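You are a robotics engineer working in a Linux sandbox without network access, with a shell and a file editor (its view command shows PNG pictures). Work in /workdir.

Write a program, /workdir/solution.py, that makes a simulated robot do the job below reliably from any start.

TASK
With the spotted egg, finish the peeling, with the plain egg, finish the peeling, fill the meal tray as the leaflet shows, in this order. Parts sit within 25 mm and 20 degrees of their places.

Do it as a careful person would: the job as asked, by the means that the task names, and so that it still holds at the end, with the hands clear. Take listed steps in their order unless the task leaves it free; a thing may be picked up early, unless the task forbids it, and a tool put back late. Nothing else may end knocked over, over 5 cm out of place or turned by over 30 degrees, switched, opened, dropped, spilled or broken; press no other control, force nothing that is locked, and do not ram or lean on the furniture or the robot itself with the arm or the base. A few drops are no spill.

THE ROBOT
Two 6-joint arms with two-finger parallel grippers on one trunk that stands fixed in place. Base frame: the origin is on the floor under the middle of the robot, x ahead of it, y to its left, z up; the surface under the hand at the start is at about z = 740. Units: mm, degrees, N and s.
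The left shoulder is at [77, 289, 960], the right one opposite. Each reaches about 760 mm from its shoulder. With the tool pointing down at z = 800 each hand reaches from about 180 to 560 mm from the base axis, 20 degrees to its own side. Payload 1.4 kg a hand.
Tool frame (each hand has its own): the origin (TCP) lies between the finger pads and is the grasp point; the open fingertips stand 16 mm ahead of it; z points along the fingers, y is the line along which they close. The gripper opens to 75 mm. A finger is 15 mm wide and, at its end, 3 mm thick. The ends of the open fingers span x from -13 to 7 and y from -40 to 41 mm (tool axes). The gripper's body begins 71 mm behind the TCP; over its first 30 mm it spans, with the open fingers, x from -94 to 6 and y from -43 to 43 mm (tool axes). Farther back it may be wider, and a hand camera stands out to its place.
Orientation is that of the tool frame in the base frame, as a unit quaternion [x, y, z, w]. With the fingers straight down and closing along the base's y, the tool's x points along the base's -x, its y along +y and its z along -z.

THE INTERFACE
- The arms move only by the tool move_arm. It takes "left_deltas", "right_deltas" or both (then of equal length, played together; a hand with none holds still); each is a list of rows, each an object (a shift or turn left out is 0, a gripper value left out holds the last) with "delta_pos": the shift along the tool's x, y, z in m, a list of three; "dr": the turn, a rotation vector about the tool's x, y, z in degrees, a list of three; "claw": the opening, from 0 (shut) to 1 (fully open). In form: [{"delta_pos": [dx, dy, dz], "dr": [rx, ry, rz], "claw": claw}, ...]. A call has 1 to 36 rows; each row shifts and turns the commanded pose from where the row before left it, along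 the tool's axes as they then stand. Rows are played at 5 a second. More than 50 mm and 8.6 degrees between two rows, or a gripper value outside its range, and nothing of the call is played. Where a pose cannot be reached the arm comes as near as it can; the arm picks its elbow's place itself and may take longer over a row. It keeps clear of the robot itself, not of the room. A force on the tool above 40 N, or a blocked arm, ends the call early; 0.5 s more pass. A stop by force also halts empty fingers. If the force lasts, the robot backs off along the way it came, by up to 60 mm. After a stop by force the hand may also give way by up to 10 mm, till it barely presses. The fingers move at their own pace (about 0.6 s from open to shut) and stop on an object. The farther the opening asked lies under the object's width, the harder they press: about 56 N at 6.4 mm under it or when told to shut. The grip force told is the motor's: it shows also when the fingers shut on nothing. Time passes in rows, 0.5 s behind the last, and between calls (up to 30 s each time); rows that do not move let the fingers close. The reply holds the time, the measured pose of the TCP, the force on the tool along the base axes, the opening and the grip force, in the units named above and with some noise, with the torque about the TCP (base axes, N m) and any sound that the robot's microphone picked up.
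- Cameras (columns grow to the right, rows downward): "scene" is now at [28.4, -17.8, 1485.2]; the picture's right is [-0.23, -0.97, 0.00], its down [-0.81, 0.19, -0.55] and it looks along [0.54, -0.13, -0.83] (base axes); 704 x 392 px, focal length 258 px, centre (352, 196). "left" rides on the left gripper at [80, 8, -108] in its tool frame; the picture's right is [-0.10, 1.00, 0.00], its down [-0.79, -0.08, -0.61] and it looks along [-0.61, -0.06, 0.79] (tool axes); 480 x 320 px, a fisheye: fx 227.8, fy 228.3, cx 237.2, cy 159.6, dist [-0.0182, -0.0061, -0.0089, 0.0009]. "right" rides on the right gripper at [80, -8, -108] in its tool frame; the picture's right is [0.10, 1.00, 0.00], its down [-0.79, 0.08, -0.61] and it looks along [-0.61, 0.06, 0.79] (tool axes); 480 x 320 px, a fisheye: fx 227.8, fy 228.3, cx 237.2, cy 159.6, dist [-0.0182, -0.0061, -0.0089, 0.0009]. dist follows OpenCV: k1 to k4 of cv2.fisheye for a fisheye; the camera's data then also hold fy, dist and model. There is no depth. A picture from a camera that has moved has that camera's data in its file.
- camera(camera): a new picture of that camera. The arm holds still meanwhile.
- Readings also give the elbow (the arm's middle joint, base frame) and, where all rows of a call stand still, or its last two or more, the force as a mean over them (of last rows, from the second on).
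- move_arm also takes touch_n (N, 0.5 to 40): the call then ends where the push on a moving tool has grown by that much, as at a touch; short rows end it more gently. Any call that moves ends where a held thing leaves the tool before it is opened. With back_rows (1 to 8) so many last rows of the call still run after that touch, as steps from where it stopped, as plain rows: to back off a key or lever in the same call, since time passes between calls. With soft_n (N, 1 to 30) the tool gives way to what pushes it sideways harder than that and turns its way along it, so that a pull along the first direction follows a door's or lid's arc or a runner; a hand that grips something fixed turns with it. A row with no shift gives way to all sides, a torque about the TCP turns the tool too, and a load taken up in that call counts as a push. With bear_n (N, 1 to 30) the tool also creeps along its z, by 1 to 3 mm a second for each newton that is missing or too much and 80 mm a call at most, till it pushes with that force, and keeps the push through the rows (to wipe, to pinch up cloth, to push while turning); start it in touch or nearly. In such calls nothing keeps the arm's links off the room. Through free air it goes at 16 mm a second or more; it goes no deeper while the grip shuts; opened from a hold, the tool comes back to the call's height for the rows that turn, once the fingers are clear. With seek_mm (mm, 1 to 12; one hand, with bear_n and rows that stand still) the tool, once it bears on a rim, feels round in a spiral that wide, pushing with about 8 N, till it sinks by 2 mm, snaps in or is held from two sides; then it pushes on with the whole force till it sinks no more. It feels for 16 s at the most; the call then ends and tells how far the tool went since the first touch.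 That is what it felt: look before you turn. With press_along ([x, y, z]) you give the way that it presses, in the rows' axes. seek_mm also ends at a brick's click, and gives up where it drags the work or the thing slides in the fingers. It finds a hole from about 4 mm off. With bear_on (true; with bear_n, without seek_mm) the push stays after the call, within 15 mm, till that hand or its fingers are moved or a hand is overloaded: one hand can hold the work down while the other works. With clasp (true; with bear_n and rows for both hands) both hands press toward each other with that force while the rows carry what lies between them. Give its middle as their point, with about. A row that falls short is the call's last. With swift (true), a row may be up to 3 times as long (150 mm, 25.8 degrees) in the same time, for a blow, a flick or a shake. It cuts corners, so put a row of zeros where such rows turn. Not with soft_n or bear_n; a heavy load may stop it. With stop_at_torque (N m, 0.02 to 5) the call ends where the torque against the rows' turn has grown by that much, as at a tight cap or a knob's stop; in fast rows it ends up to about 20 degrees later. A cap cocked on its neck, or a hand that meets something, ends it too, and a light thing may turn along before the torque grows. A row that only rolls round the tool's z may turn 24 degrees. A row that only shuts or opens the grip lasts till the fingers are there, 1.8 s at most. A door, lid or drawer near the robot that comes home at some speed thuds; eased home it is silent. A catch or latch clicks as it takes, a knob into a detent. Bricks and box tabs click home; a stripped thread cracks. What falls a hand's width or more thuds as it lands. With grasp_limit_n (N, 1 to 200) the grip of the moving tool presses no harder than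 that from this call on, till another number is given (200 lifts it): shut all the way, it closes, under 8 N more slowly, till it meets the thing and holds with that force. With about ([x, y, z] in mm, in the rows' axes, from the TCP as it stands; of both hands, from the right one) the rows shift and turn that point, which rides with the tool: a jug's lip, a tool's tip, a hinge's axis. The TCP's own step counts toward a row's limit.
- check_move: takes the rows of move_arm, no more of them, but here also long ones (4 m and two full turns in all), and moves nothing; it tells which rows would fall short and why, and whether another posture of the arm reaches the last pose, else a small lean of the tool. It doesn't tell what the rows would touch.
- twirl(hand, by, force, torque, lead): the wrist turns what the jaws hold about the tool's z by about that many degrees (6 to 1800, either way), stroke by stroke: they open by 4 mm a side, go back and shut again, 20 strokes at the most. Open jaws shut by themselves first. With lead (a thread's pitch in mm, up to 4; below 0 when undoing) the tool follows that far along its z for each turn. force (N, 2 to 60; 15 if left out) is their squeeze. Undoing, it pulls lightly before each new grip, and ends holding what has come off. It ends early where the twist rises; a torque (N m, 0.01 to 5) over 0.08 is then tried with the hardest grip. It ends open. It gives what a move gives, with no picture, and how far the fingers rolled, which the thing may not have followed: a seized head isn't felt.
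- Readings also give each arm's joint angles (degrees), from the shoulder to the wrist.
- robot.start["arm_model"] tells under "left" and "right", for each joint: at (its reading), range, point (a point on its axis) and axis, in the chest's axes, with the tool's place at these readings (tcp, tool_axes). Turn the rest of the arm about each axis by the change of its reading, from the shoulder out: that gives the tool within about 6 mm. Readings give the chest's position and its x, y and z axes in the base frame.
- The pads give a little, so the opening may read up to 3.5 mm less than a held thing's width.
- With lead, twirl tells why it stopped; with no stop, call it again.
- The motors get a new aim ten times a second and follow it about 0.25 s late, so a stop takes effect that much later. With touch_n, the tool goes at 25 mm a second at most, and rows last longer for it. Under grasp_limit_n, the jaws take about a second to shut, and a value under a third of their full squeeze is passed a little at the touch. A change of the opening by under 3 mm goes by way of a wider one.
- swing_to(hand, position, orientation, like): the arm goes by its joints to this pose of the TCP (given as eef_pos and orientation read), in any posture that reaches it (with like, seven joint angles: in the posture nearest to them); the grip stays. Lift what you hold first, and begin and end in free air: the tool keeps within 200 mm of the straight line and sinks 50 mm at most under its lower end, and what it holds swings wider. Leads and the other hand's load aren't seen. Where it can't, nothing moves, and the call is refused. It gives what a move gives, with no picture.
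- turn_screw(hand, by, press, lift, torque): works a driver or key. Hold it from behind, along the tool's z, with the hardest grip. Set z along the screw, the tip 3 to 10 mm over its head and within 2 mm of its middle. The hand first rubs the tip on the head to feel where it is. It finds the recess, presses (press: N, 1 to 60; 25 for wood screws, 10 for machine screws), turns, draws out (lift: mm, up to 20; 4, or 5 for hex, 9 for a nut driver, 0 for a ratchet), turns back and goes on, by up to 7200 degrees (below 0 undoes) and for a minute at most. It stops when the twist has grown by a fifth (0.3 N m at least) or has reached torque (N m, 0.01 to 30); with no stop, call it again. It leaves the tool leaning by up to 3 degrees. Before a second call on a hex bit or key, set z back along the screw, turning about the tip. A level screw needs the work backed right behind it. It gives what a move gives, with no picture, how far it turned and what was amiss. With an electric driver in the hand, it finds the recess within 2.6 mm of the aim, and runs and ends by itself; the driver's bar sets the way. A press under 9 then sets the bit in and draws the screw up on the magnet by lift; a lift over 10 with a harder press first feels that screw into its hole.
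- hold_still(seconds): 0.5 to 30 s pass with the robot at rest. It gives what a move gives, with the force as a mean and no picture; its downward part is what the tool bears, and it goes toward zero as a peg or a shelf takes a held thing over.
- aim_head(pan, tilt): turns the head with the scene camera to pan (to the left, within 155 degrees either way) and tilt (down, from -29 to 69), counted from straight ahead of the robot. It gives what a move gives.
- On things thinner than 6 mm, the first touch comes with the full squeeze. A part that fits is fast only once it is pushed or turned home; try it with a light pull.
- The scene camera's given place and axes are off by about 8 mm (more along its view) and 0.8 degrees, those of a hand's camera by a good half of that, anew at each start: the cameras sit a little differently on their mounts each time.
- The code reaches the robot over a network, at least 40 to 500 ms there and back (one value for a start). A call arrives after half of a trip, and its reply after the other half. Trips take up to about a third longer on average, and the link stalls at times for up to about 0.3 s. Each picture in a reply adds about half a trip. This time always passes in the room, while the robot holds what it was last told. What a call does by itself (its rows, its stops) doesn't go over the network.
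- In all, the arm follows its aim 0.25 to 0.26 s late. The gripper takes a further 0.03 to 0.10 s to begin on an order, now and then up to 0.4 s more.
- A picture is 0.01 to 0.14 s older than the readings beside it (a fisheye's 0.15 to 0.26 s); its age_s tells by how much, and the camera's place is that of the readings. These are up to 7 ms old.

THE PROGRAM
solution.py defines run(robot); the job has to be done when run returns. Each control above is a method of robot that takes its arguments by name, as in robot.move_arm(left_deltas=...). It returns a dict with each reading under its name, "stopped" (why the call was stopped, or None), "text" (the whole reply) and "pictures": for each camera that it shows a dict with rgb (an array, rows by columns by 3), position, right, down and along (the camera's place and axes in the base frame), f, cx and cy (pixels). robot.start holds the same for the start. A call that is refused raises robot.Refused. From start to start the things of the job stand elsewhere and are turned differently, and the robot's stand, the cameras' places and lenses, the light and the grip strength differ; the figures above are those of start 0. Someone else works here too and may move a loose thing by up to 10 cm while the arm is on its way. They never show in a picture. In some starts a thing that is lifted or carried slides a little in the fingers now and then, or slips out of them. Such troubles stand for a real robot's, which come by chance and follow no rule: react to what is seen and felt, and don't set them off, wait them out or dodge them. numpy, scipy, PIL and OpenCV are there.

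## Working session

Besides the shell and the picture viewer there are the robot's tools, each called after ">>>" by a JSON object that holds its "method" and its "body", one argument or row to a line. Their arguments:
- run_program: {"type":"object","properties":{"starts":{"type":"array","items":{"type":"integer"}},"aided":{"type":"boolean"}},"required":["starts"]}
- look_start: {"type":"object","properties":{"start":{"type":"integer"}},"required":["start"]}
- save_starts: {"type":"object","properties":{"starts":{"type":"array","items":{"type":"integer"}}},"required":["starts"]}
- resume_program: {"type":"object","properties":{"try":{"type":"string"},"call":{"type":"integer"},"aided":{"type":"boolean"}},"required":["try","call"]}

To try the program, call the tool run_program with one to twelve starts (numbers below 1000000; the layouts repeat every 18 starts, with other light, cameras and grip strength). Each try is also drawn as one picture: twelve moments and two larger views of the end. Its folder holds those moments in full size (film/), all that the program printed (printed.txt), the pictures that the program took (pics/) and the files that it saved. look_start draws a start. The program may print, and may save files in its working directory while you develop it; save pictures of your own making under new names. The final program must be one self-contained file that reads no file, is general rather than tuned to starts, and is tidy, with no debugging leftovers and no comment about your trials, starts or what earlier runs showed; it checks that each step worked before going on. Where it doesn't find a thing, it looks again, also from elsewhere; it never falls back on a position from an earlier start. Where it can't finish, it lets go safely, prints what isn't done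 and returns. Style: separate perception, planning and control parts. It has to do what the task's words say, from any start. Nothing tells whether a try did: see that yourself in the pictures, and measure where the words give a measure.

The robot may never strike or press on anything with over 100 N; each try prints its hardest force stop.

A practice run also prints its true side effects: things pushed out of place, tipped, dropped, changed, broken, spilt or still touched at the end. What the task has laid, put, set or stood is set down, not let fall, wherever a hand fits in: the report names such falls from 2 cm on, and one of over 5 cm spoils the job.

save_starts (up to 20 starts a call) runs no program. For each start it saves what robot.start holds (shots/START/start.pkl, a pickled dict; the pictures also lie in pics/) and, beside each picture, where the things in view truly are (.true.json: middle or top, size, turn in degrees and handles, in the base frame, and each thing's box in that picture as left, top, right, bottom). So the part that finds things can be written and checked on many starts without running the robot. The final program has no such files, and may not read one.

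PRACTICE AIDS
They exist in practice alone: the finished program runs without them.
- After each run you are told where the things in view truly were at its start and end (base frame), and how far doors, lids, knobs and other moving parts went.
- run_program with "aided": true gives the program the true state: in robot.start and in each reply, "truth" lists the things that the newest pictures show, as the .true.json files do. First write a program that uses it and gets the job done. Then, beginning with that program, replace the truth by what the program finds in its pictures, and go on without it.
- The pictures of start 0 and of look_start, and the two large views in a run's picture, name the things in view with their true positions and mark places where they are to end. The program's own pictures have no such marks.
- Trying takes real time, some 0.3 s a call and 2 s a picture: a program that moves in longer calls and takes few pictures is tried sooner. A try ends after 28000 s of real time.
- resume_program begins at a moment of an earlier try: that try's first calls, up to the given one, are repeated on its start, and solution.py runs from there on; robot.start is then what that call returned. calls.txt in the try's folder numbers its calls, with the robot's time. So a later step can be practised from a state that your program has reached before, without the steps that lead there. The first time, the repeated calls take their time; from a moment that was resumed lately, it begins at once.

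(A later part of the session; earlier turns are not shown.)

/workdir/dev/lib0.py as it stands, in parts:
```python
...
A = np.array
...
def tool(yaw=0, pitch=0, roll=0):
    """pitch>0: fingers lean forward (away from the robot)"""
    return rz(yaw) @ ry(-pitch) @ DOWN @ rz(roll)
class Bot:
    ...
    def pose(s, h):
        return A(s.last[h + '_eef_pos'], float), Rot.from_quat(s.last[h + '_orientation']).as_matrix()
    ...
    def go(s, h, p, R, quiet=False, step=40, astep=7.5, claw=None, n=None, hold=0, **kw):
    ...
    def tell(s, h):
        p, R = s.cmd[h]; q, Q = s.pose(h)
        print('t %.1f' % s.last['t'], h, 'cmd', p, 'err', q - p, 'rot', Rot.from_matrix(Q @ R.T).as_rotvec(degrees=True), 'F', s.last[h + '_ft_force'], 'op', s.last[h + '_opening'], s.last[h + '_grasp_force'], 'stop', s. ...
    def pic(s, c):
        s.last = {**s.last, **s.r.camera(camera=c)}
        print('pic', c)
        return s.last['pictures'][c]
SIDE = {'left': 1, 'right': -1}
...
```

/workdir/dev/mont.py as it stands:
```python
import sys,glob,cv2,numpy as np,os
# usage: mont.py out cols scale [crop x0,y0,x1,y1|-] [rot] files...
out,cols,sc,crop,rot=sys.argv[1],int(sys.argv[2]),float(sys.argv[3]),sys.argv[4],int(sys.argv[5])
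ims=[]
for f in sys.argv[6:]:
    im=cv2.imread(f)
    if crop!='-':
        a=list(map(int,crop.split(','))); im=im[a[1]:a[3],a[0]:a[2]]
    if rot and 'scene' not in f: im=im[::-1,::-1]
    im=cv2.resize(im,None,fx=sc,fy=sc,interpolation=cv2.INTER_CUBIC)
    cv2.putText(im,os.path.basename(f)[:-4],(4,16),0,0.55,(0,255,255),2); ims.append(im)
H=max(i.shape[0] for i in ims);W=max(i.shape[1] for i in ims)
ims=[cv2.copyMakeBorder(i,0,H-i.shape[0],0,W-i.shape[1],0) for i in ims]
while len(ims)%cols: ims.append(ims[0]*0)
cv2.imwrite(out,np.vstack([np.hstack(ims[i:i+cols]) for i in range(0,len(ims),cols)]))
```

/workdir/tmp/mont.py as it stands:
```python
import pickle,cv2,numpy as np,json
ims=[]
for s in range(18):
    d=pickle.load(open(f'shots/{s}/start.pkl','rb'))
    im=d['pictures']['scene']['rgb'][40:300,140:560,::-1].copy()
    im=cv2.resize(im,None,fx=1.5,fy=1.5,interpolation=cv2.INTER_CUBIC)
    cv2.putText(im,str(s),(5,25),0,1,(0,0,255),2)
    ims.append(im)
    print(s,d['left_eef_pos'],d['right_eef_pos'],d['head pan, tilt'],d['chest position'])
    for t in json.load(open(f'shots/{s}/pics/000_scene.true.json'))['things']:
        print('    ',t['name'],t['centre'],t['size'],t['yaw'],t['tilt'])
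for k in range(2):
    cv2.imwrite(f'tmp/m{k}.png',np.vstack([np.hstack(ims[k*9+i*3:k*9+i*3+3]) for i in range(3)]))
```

View /workdir/tmp/a.png

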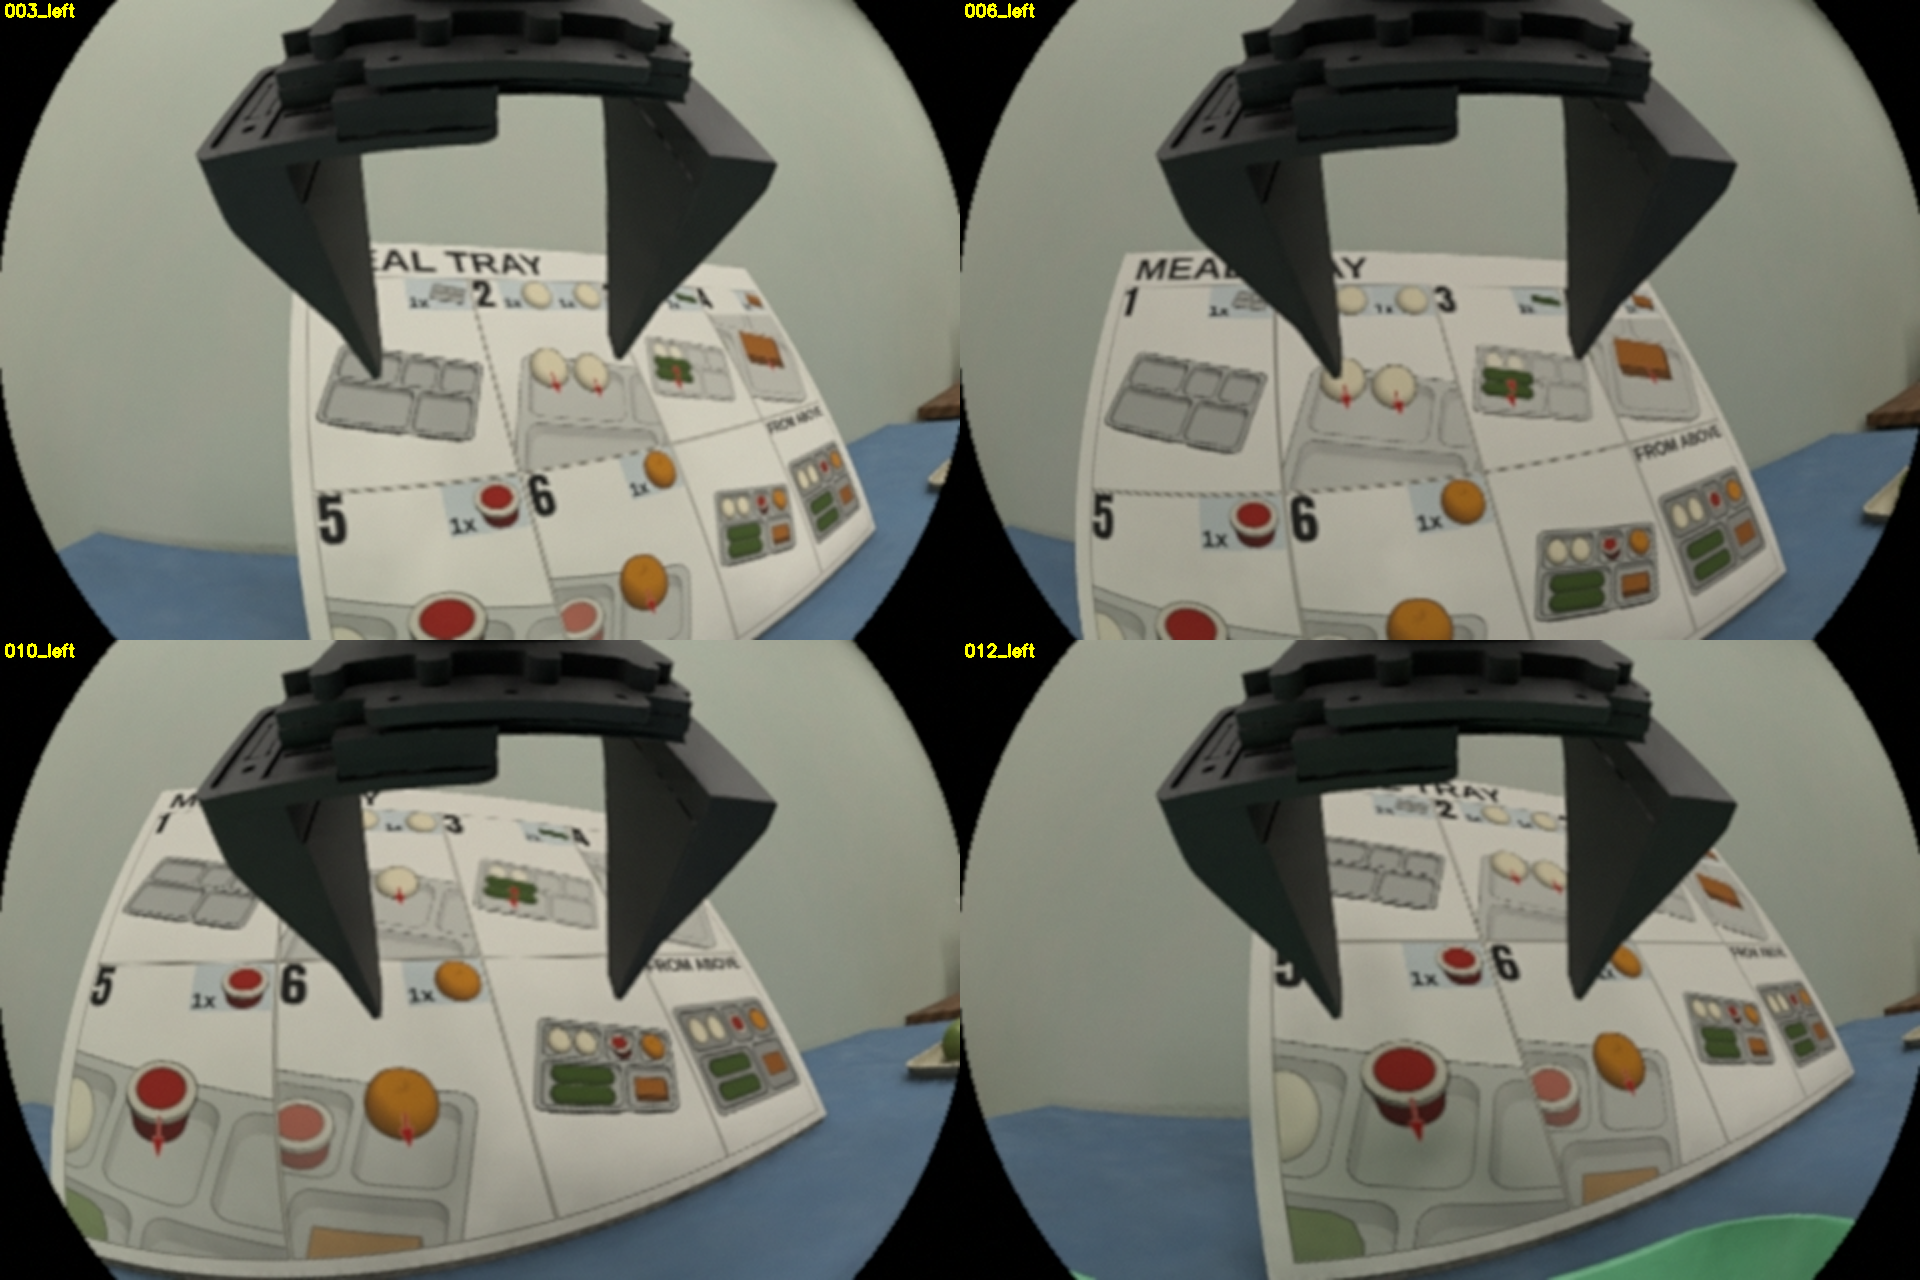

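View /workdir/tmp/b.png

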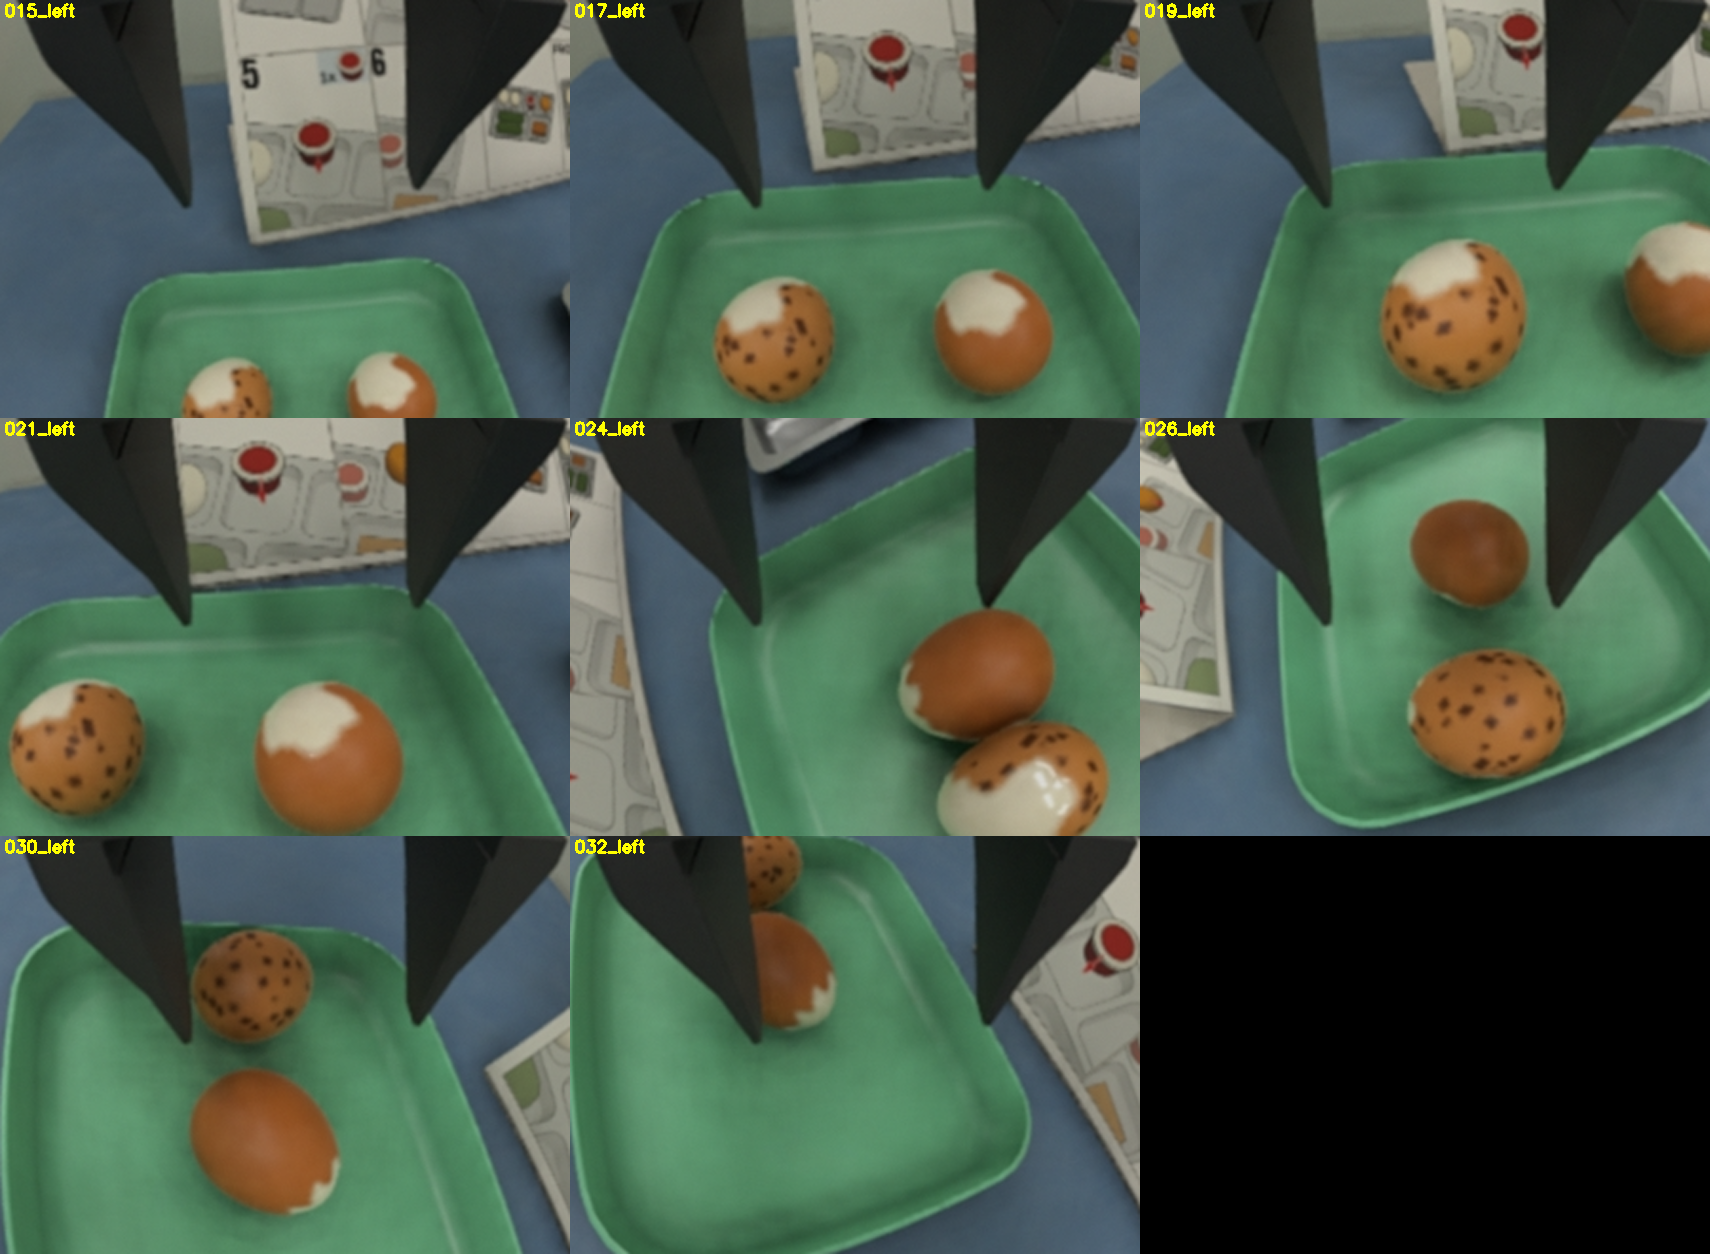

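```bash
cd /workdir; cat >> dev/lib0.py <<'E'
class Cam:
    def __init__(s, d):
        s.rgb = d.get('rgb'); s.p = A(d['position'], float)
        s.R = A([d['right'], d['down'], d['along']], float).T
        s.f = A([d['f'], d.get('fy', d['f'])], float); s.c = A([d['cx'], d['cy']], float)
        s.k = A(d['dist'], float) if d.get('model') == 'fisheye' else None
    def project(s, P):
        Q = (np.asarray(P, float) - s.p) @ s.R
        if s.k is None: return Q[..., :2] / Q[..., 2:] * s.f + s.c
        r = np.linalg.norm(Q[..., :2], axis=-1, keepdims=True) + 1e-9
        th = np.arctan2(r, Q[..., 2:]); t2 = th * th; k = s.k
        return Q[..., :2] / r * th * (1 + t2 * (k[0] + t2 * (k[1] + t2 * (k[2] + t2 * k[3])))) * s.f + s.c
    def ray(s, uv):
        m = (np.asarray(uv, float) - s.c) / s.f
        if s.k is None:
            Q = np.concatenate([m, np.ones_like(m[..., :1])], -1); Q /= np.linalg.norm(Q, axis=-1, keepdims=True)
        else:
            r = np.linalg.norm(m, axis=-1, keepdims=True) + 1e-9; th = r; k = s.k
            for _ in range(8):
                t2 = th * th; th = r / (1 + t2 * (k[0] + t2 * (k[1] + t2 * (k[2] + t2 * k[3]))))
            Q = np.concatenate([m / r * np.sin(th), np.cos(th)], -1)
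        return Q @ s.R.T
    def on_z(s, uv, z):
        d = s.ray(uv); return s.p + d * ((z - s.p[2]) / d[..., 2:])
def load(f):
    d = json.load(open(f[:-4] + '.json')); d['rgb'] = cv2.imread(f)[..., ::-1].copy(); return Cam(d)
E
cat > tmp/t.py <<'E'
import sys; sys.path.insert(0,'dev')
from lib0 import *
for n in ('015','017','019','021'):
    c=load(f'runs/004_start0/pics/{n}_left.png')
    hsv=cv2.cvtColor(c.rgb,cv2.COLOR_RGB2HSV)
    r=c.rgb.astype(int)
    m=((r[...,0]>r[...,1]-5)&(r[...,0]>70)).astype(np.uint8)
    m=cv2.morphologyEx(m,cv2.MORPH_CLOSE,np.ones((5,5),np.uint8))
    N,L,st,ce=cv2.connectedComponentsWithStats(m)
    for P in ([540,220,765],[535,138,765]):
        u=c.project(P); i=np.argmin(np.linalg.norm(ce-u,axis=1))
        print(n,u,ce[i],st[i],c.on_z(ce[i],765)-P)
E
python3 tmp/t.py; cat runs/004_start0/pics/019_left.json; python3 dev/mont.py tmp/b.png 2 5 60,0,260,170 1 runs/004_start0/pics/0{19,21,24,30}_left.png
```

```text
015 [271.5  22.8] [269.4  24.8] [ 247    0   47   50 1800] [ 2.2 -2.2  0. ]
015 [187.   27.5] [183.   28.5] [ 160    5   47   49 1787] [ 0.3 -4.2  0. ]
017 [284.   57.8] [281.4  59.7] [ 251   28   63   64 3190] [ 1.6 -1.9  0. ]
017 [172.8  63.9] [166.6  64.2] [ 136   32   63   66 3152] [-0.9 -4.7  0. ]
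019 [228.3  71.6] [223.9  72.8] [ 187   34   76   79 4707] [ 0.6 -2.8  0. ]
019 [108.9  86.9] [99.5 88.4] [  67   55   68   68 3434] [-0.9 -8.   0. ]
021 [352.9  62.1] [348.8  66.3] [ 314   31   71   70 3811] [ 4. -2.  0.]
021 [227.7  58.2] [216.5  59.3] [ 178   20   78   81 4933] [-0.2 -6.8  0. ]
{"position": [449.3, 228.3, 873.8], "right": [0.0837, 0.9955, 0.0437], "down": [0.4625, -0.0777, 0.8832], "along": [0.8827, -0.0537, -0.4669], "f": 227.8, "cx": 237.2, "cy": 159.6, "fy": 228.3, "dist": [-0.0182, -0.0061, -0.0089, 0.0009], "model": "fisheye", "age_s": 0.202}
```

View /workdir/tmp/b.png

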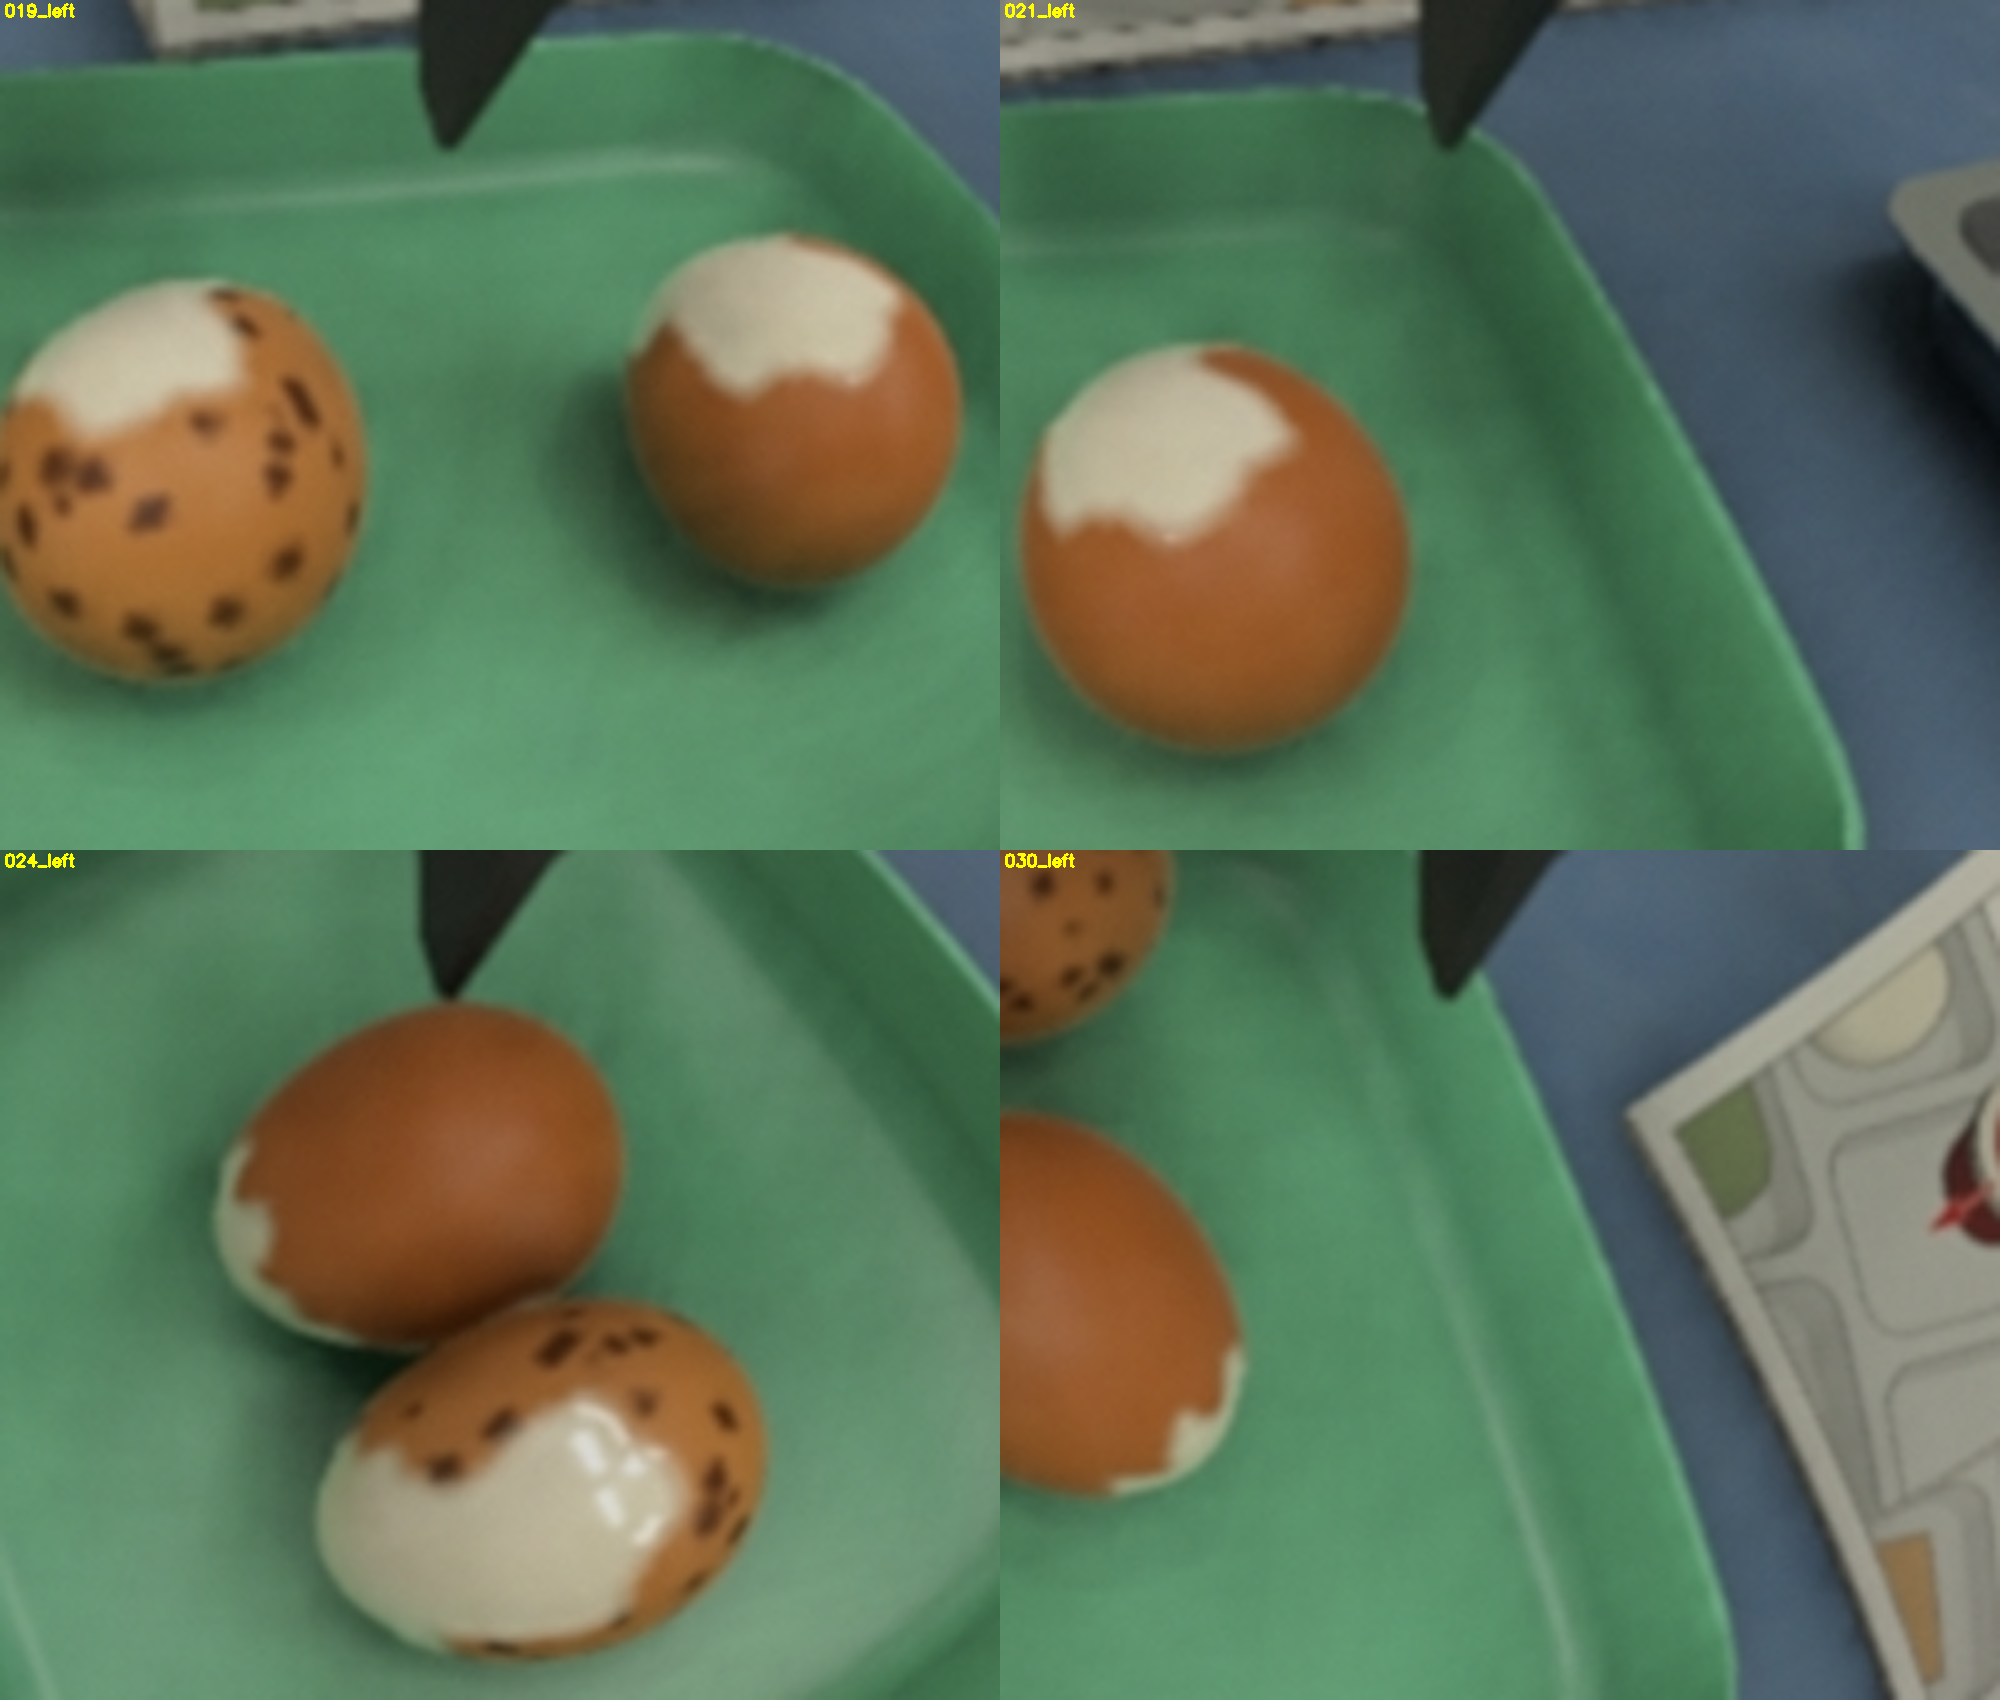

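```bash
cd /workdir; cat >> dev/lib0.py <<'E'
KNOWN = ('t:', 'left_', 'right_', 'chest', 'head pan', 'left joints', 'right joints')
def extra(r):
    x = [l for l in r['text'].split('\n') if not l.startswith(KNOWN)]
    if x: print('   >>', x)
def truth(r, name):
    return next((t for t in r['truth'] if t['name'] == name), None)
def eggs(r):
    print('   ', [(t['name'], t['centre'], t['yaw'], t['tilt']) + tuple(v for k, v in t.items() if k not in ('name', 'centre', 'yaw', 'tilt', 'size', 'box', 'foot_top_z')) for t in r['truth'] if 'egg' in t['name'] or 'shell' in t['name']])
E
python3 - <<'E'
s=open('/workdir/dev/lib0.py').read()
s=s.replace(""", list(s.last.get('pictures', {})))""",""")
        extra(s.last)""").replace("        print('pic', c)\n","")
open('/workdir/dev/lib0.py','w').write(s)
E
cat > dev/e2.py <<'E'
def run(robot):
    b = Bot(robot)
    R = tool(-12, 12)
    b.go('left', [530, 223, 850], R)
    b.go('left', [541, 223, 765], R, step=20, hold=1); b.pic('left')
    for f in (4, 8, 12, 16, 20, 25, 30, 40, 56):
        b.go('left', [541, 223, 765 if f==4 else 785], R, claw=0, hold=6, grasp_limit_n=f); b.pic('left'); eggs(b.last)
    b.go('left', [541, 223, 766], R, step=5)
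    b.go('left', [541, 223, 766], R, claw=1, hold=3); b.pic('left')
    b.go('left', [545, 223, 830], R); b.pic('left'); eggs(b.last)
E
cat dev/lib0.py dev/e2.py > solution.py
```

```text
(no output)
```

>>> {"method": "run_program", "body": {
  "starts": [0],
  "aided": true
}}

```text
start 0: the program ran to its end; ended at 29 s after 26 calls; force stops 0; side effects: none; picture: runs/005_start0/film.png
truly, at the start (base frame, mm): spotted egg middle [540.0, 220.0, 765.0], turned -16.0 degrees; plain egg middle [535.0, 138.0, 765.0], turned 9.0 degrees; steel meal tray middle [449.0, -105.0, 753.0], turned 2.0 degrees; rice cake roll middle [680.0, -426.0, 762.0], turned -93.0 degrees; rice cake roll middle [612.0, -422.0, 762.0], turned -93.0 degrees; fried tempeh middle [542.0, -378.0, 753.0], turned -88.0 degrees; chilli sauce tub middle [338.0, -320.0, 754.0], turned 16.0 degrees; tangerine middle [468.0, -394.0, 767.0], turned -93.0 degrees; green peeling dish middle [540.0, 180.0, 755.0], turned -90.0 degrees; serving platter middle [575.0, -420.0, 747.0], turned -93.0 degrees
truly, at the end (base frame, mm): spotted egg middle [541.0, 222.0, 765.0], turned -15.0 degrees; plain egg middle [535.0, 138.0, 765.0], turned 9.0 degrees; steel meal tray middle [449.0, -105.0, 753.0], turned 2.0 degrees; rice cake roll middle [680.0, -426.0, 762.0], turned -93.0 degrees; rice cake roll middle [612.0, -422.0, 762.0], turned -93.0 degrees; fried tempeh middle [542.0, -378.0, 753.0], turned -88.0 degrees; chilli sauce tub middle [338.0, -320.0, 754.0], turned 16.0 degrees; tangerine middle [468.0, -394.0, 767.0], turned -93.0 degrees; green peeling dish middle [540.0, 180.0, 755.0], turned -90.0 degrees; leaflet middle [803.0, 14.0, 873.0], turned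 -82.0 degrees; serving platter middle [575.0, -420.0, 747.0], turned -93.0 degrees
223. 765.] err [-0.1 -0.8  3.5] rot [ 0.  -0.4  0.3] F [1.3, 0.2, -0.2] op 74.8 0.1 stop None
t 7.9 left cmd [541. 223. 765.] err [-1.1 -0.5  1.6] rot [-0.  -0.   0.1] F [-0.3, -0.2, 0.1] op 43.6 6.1 stop None
    [('spotted egg', [540.0, 222.0, 765.0], -15.0, 26), ('plain egg', [535.0, 138.0, 765.0], 9.0, 26)]
t 10.0 left cmd [541. 223. 785.] err [-6.   0.7 -8.7] rot [0.1 1.3 0.1] F [0.8, 0.0, -1.1] op 43.6 6.2 stop None
    [('spotted egg', [535.0, 223.0, 775.0], -15.0, 27), ('plain egg', [535.0, 138.0, 765.0], 9.0, 26)]
t 12.1 left cmd [541. 223. 785.] err [-4.   0.1 -5.8] rot [0.1 0.9 0.1] F [-0.2, -0.2, -0.5] op 43.6 10.2 stop None
    [('spotted egg', [537.0, 223.0, 778.0], -15.0, 27), ('plain egg', [535.0, 138.0, 765.0], 9.0, 26)]
t 14.2 left cmd [541. 223. 785.] err [-3.4  0.1 -5.3] rot [0.1 0.7 0.1] F [2.0, 0.0, -0.8] op 43.7 15.8 stop None
    [('spotted egg', [538.0, 223.0, 778.0], -15.0, 27), ('plain egg', [535.0, 138.0, 765.0], 9.0, 26)]
t 16.3 left cmd [541. 223. 785.] err [-3.5  0.1 -5.3] rot [0.1 0.7 0.1] F [1.8, -0.3, -1.3] op 43.7 15.4 stop None
    [('spotted egg', [538.0, 223.0, 778.0], -15.0, 27), ('plain egg', [535.0, 138.0, 765.0], 9.0, 26)]
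t 18.4 left cmd [541. 223. 785.] err [-3.5  0.4 -4. ] rot [0.1 0.9 0.1] F [-0.1, 0.3, 0.2] op 43.1 21.2 stop None
    [('spotted egg', [538.0, 223.0, 780.0], -15.0, 27), ('plain egg', [535.0, 138.0, 765.0], 9.0, 26)]
t 20.5 left cmd [541. 223. 785.] err [-2.7  0.3 -4.6] rot [0.  0.6 0.1] F [1.3, -1.0, -0.3] op 43.0 27.6 stop None
    [('spotted egg', [538.0, 223.0, 779.0], -15.0, 26), ('plain egg', [535.0, 138.0, 765.0], 9.0, 26)]
t 22.6 left cmd [541. 223. 785.] err [-3.2  0.  -4.6] rot [0.1 0.7 0.1] F [0.5, -0.1, -1.1] op 43.4 33.2 stop None
    [('spotted egg', [538.0, 223.0, 779.0], -15.0, 27), ('plain egg', [535.0, 138.0, 765.0], 9.0, 26)]
t 24.7 left cmd [541. 223. 785.] err [-3.6  0.3 -4.5] rot [0.1 0.7 0.1] F [0.1, 1.0, -1.1] op 42.7 55.1 stop None
    [('spotted egg', [538.0, 223.0, 779.0], -15.0, 27), ('plain egg', [535.0, 138.0, 765.0], 9.0, 26)]
t 26.2 left cmd [541. 223. 766.] err [0.1 0.1 1.8] rot [-0.1  0.1  0.2] F [-0.5, -0.1, -1.0] op 42.7 55.3 stop None
t 27.8 left cmd [541. 223. 766.] err [0.1 0.  1.9] rot [-0.1  0.1  0.1] F [-1.1, -0.5, 0.2] op 75.1 0.1 stop None
t 29.0 left cmd [545. 223. 830.] err [-2.7 -0.7 -4.3] rot [0.1 0.7 0.1] F [-1.5, 0.2, -0.3] op 75.1 0.1 stop None
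    [('spotted egg', [541.0, 222.0, 765.0], -15.0, 26), ('plain egg', [535.0, 138.0, 765.0], 9.0, 26)]
```

```bash
cd /workdir; python3 dev/mont.py tmp/b.png 4 2.2 140,70,340,220 1 $(ls runs/005_start0/pics/*left.png | tail -12)
```

```text
(no output)
```

View /workdir/tmp/b.png

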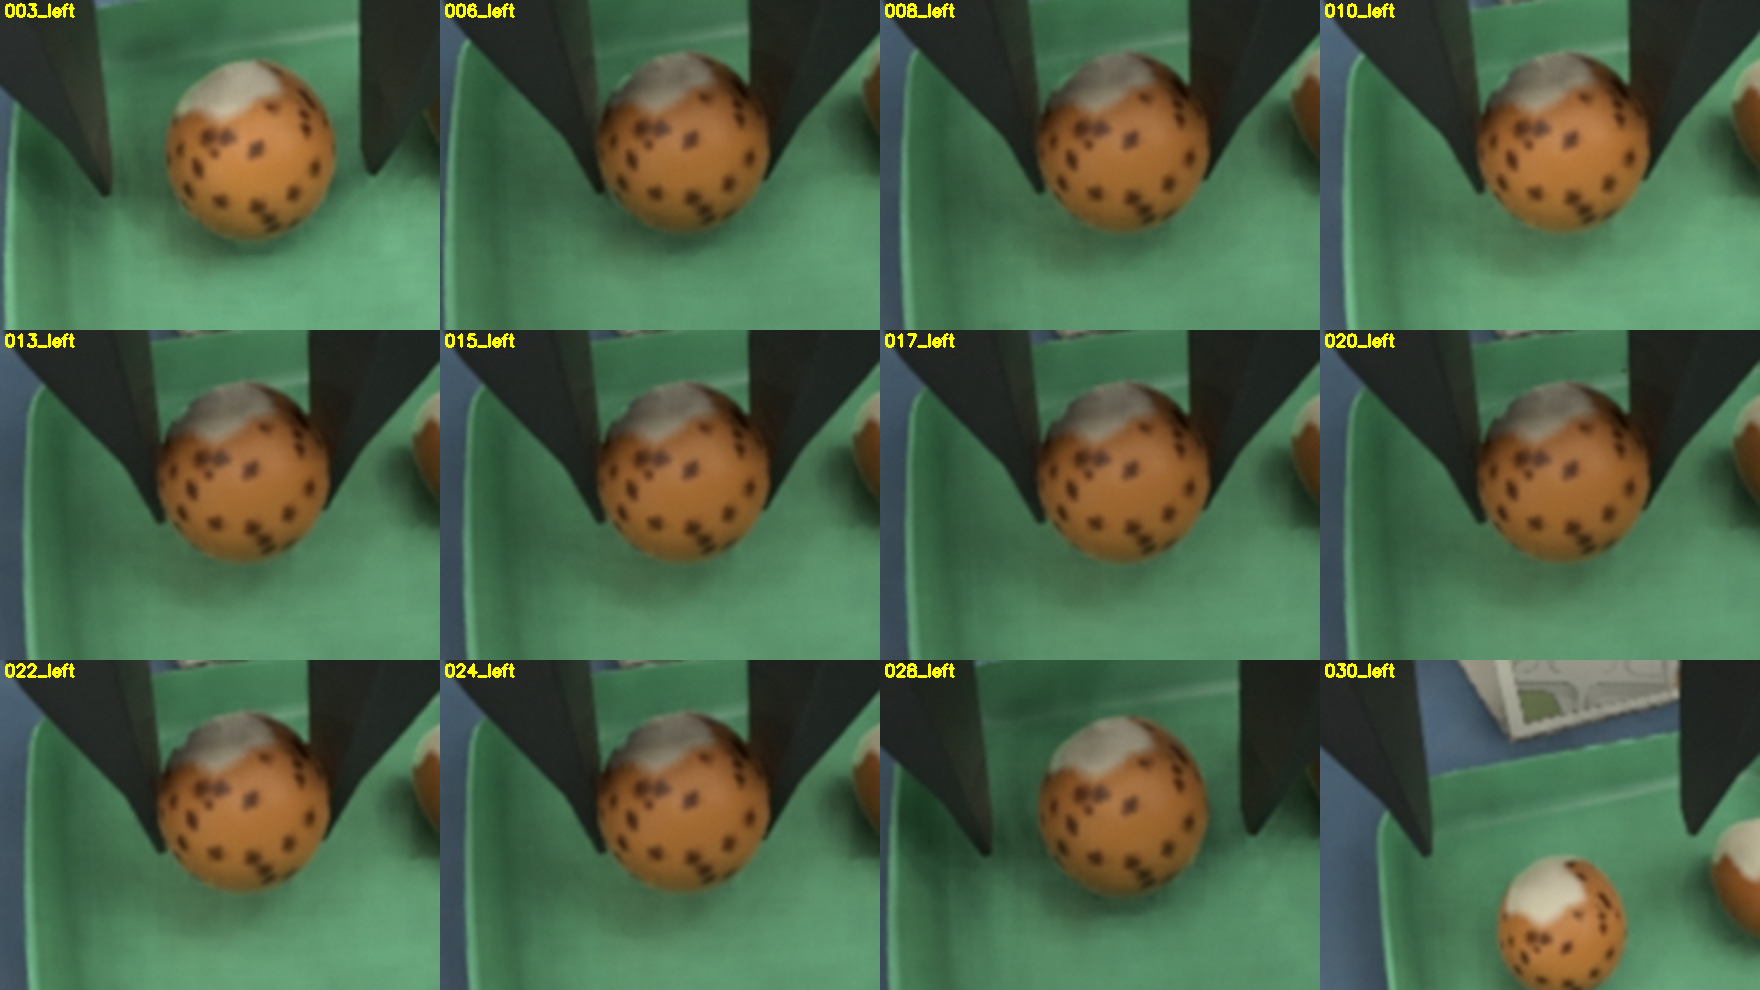

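```bash
cd /workdir; cat > dev/e2.py <<'E'
def run(robot):
    b = Bot(robot)
    R = tool(-12, 12)
    def look(name):
        p,Q=b.cmd['left']
        b.go('left', p, Q, claw=1, hold=2, quiet=True)
        b.go('left', [p[0],p[1],815], Q, quiet=True); b.pic('left'); eggs(b.last)
        return A(truth(b.last,name)['centre'])
    b.go('left', [530, 223, 850], R)
    n='spotted egg'; c=A([540,220,765.])
    print('slide down')
    b.go('left', c+[6,0,12], R, step=20, hold=1)
    b.go('left', c+[6,0,12], R, claw=0, hold=6, grasp_limit_n=10)
    b.go('left', c+[6,0,-16], R, step=3); b.pic('left')
    c=look(n)
    print('pinch top')
    for dz in (24,28,32):
        b.go('left', c+[0,0,dz], R, step=20, hold=1, claw=0.8)
        b.go('left', c+[0,0,dz], R, claw=0, hold=8, grasp_limit_n=20); b.pic('left')
        b.go('left', c+[0,0,dz+15], R, step=3); b.pic('left')
        c=look(n)
    n='plain egg'; c=A(truth(b.last,n)['centre'])
    R = tool(-18, 14)
    b.go('left', c+[0,0,60], R, claw=0, hold=3)
    b.go('left', c+[0,0,30], R, step=3, touch_n=5); b.cmd['left']=b.pose('left'); b.pic('left')
    p,R=b.cmd['left']
    b.go('left', p+[0,20,0], R, step=2, bear_n=10); b.cmd['left']=b.pose('left'); b.pic('left')
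    p,R=b.cmd['left']
    b.go('left', p+[0,0,30], R)
    look(n)
E
cat dev/lib0.py dev/e2.py > solution.py
```

```text
(no output)
```

>>> {"method": "run_program", "body": {
  "starts": [0],
  "aided": true
}}

```text
start 0: the program ran to its end; ended at 56 s after 41 calls; force stops 0; side effects: none; picture: runs/006_start0/film.png
truly, at the start (base frame, mm): spotted egg middle [540.0, 220.0, 765.0], turned -16.0 degrees; plain egg middle [535.0, 138.0, 765.0], turned 9.0 degrees; steel meal tray middle [449.0, -105.0, 753.0], turned 2.0 degrees; rice cake roll middle [680.0, -426.0, 762.0], turned -93.0 degrees; rice cake roll middle [612.0, -422.0, 762.0], turned -93.0 degrees; fried tempeh middle [542.0, -378.0, 753.0], turned -88.0 degrees; chilli sauce tub middle [338.0, -320.0, 754.0], turned 16.0 degrees; tangerine middle [468.0, -394.0, 767.0], turned -93.0 degrees; green peeling dish middle [540.0, 180.0, 755.0], turned -90.0 degrees; serving platter middle [575.0, -420.0, 747.0], turned -93.0 degrees
truly, at the end (base frame, mm): spotted egg middle [547.0, 219.0, 765.0], turned -9.0 degrees; plain egg middle [524.0, 132.0, 765.0], turned 22.0 degrees; steel meal tray middle [449.0, -105.0, 753.0], turned 2.0 degrees; rice cake roll middle [680.0, -426.0, 762.0], turned -93.0 degrees; rice cake roll middle [612.0, -422.0, 762.0], turned -93.0 degrees; fried tempeh middle [542.0, -378.0, 753.0], turned -88.0 degrees; chilli sauce tub middle [338.0, -320.0, 754.0], turned 16.0 degrees; tangerine middle [468.0, -394.0, 767.0], turned -93.0 degrees; green peeling dish middle [540.0, 180.0, 755.0], turned -90.0 degrees; leaflet middle [803.0, 14.0, 873.0], turned -82.0 degrees; serving platter middle [575.0, -420.0, 747.0], turned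 -93.0 degrees
 74.8 0.1 stop None
t 7.6 left cmd [546. 220. 777.] err [ 0.1 -0.4  2.2] rot [-0. -0. -0.] F [0.0, 0.5, 0.3] op 43.1 6.3 stop None
t 10.2 left cmd [546. 220. 749.] err [ 7.4 -1.1 22.4] rot [-0.4 -1.9 -0. ] F [-3.0, 0.3, 7.0] op 44.6 15.1 stop None
    [('spotted egg', [546.0, 219.0, 766.0], -11.0, 33), ('plain egg', [535.0, 138.0, 765.0], 9.0, 26)]
pinch top
t 14.6 left cmd [546. 219. 790.] err [-0.2  1.5  4. ] rot [-0.3 -0.2 -0. ] F [-2.9, 0.1, 0.2] op 60.0 0.0 stop None
t 18.0 left cmd [546. 219. 790.] err [ 2.   0.5 15.5] rot [-0.5 -0.8  0.2] F [2.3, -0.7, 0.4] op 18.0 0.2 stop stopped in row 8 (left hand): the held thing left the tool; the commanded pose is now the measured one
   >> ['stopped in row 8 (left hand): the held thing left the tool; the commanded pose is now the measured one']
t 19.7 left cmd [546. 219. 805.] err [-0.5  0.9  6.4] rot [-0.4 -0.1  0.1] F [0.6, -0.8, -0.5] op 0.1 42.8 stop None
    [('spotted egg', [547.0, 219.0, 765.0], -9.0, 26), ('plain egg', [535.0, 138.0, 765.0], 9.0, 26)]
t 23.5 left cmd [547. 219. 793.] err [ 1.1 -0.7 13.3] rot [-0.4 -0.8 -0.2] F [-1.4, 1.3, 0.0] op 60.1 0.0 stop None
t 29.2 left cmd [547. 219. 793.] err [ 2.5  0.4 13.6] rot [-0.5 -0.9  0.1] F [-0.1, -0.1, -0.1] op 0.1 0.1 stop None
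t 31.0 left cmd [547. 219. 808.] err [-0.3  1.1  6.6] rot [-0.4 -0.1  0.2] F [-1.0, -0.1, -0.7] op 0.1 0.1 stop None
    [('spotted egg', [547.0, 219.0, 765.0], -9.0, 26), ('plain egg', [535.0, 138.0, 765.0], 9.0, 26)]
t 34.7 left cmd [547. 219. 797.] err [ 1.2  0.9 13.1] rot [-0.5 -0.8  0.3] F [-4.7, 0.7, 0.7] op 59.7 0.1 stop None
t 40.7 left cmd [547. 219. 797.] err [ 1.5  0.1 12.9] rot [-0.5 -0.8  0.2] F [-0.8, -0.2, 0.1] op 0.2 0.1 stop None
t 42.4 left cmd [547. 219. 812.] err [-1.3 -0.4  6.9] rot [-0.5 -0.1  0.1] F [-3.9, -0.1, -0.8] op 0.2 0.1 stop None
    [('spotted egg', [547.0, 219.0, 765.0], -9.0, 26), ('plain egg', [535.0, 138.0, 765.0], 9.0, 26)]
t 47.1 left cmd [535. 138. 825.] err [ 1.   1.7 10.3] rot [-0.5 -0.3  0.2] F [-1.0, -0.4, -0.7] op 48.0 0.0 stop None
t 50.0 left cmd [535. 138. 795.] err [ 3.1  0.7 13.4] rot [-0.9 -1.   0.1] F [2.4, -1.9, -0.4] op 0.0 0.1 stop None
t 52.7 left cmd [538.1 158.7 808.4] err [  8.3  -4.9 -32.2] rot [ 0.3 -0.2  0.2] F [2.5, -0.8, 0.2] op 0.0 0.1 stop None
t 53.6 left cmd [546.4 153.8 806.2] err [-2.8  1.3 -6. ] rot [0.2 0.7 0. ] F [-1.3, 0.3, -0.6] op 0.0 0.1 stop None
    [('spotted egg', [547.0, 219.0, 765.0], -9.0, 26), ('plain egg', [524.0, 132.0, 765.0], 22.0, 26)]
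```

```bash
cd /workdir; python3 dev/mont.py tmp/b.png 5 1.8 130,20,340,220 1 $(ls runs/006_start0/pics/*left.png | tail -n +2)
```

```text
(no output)
```

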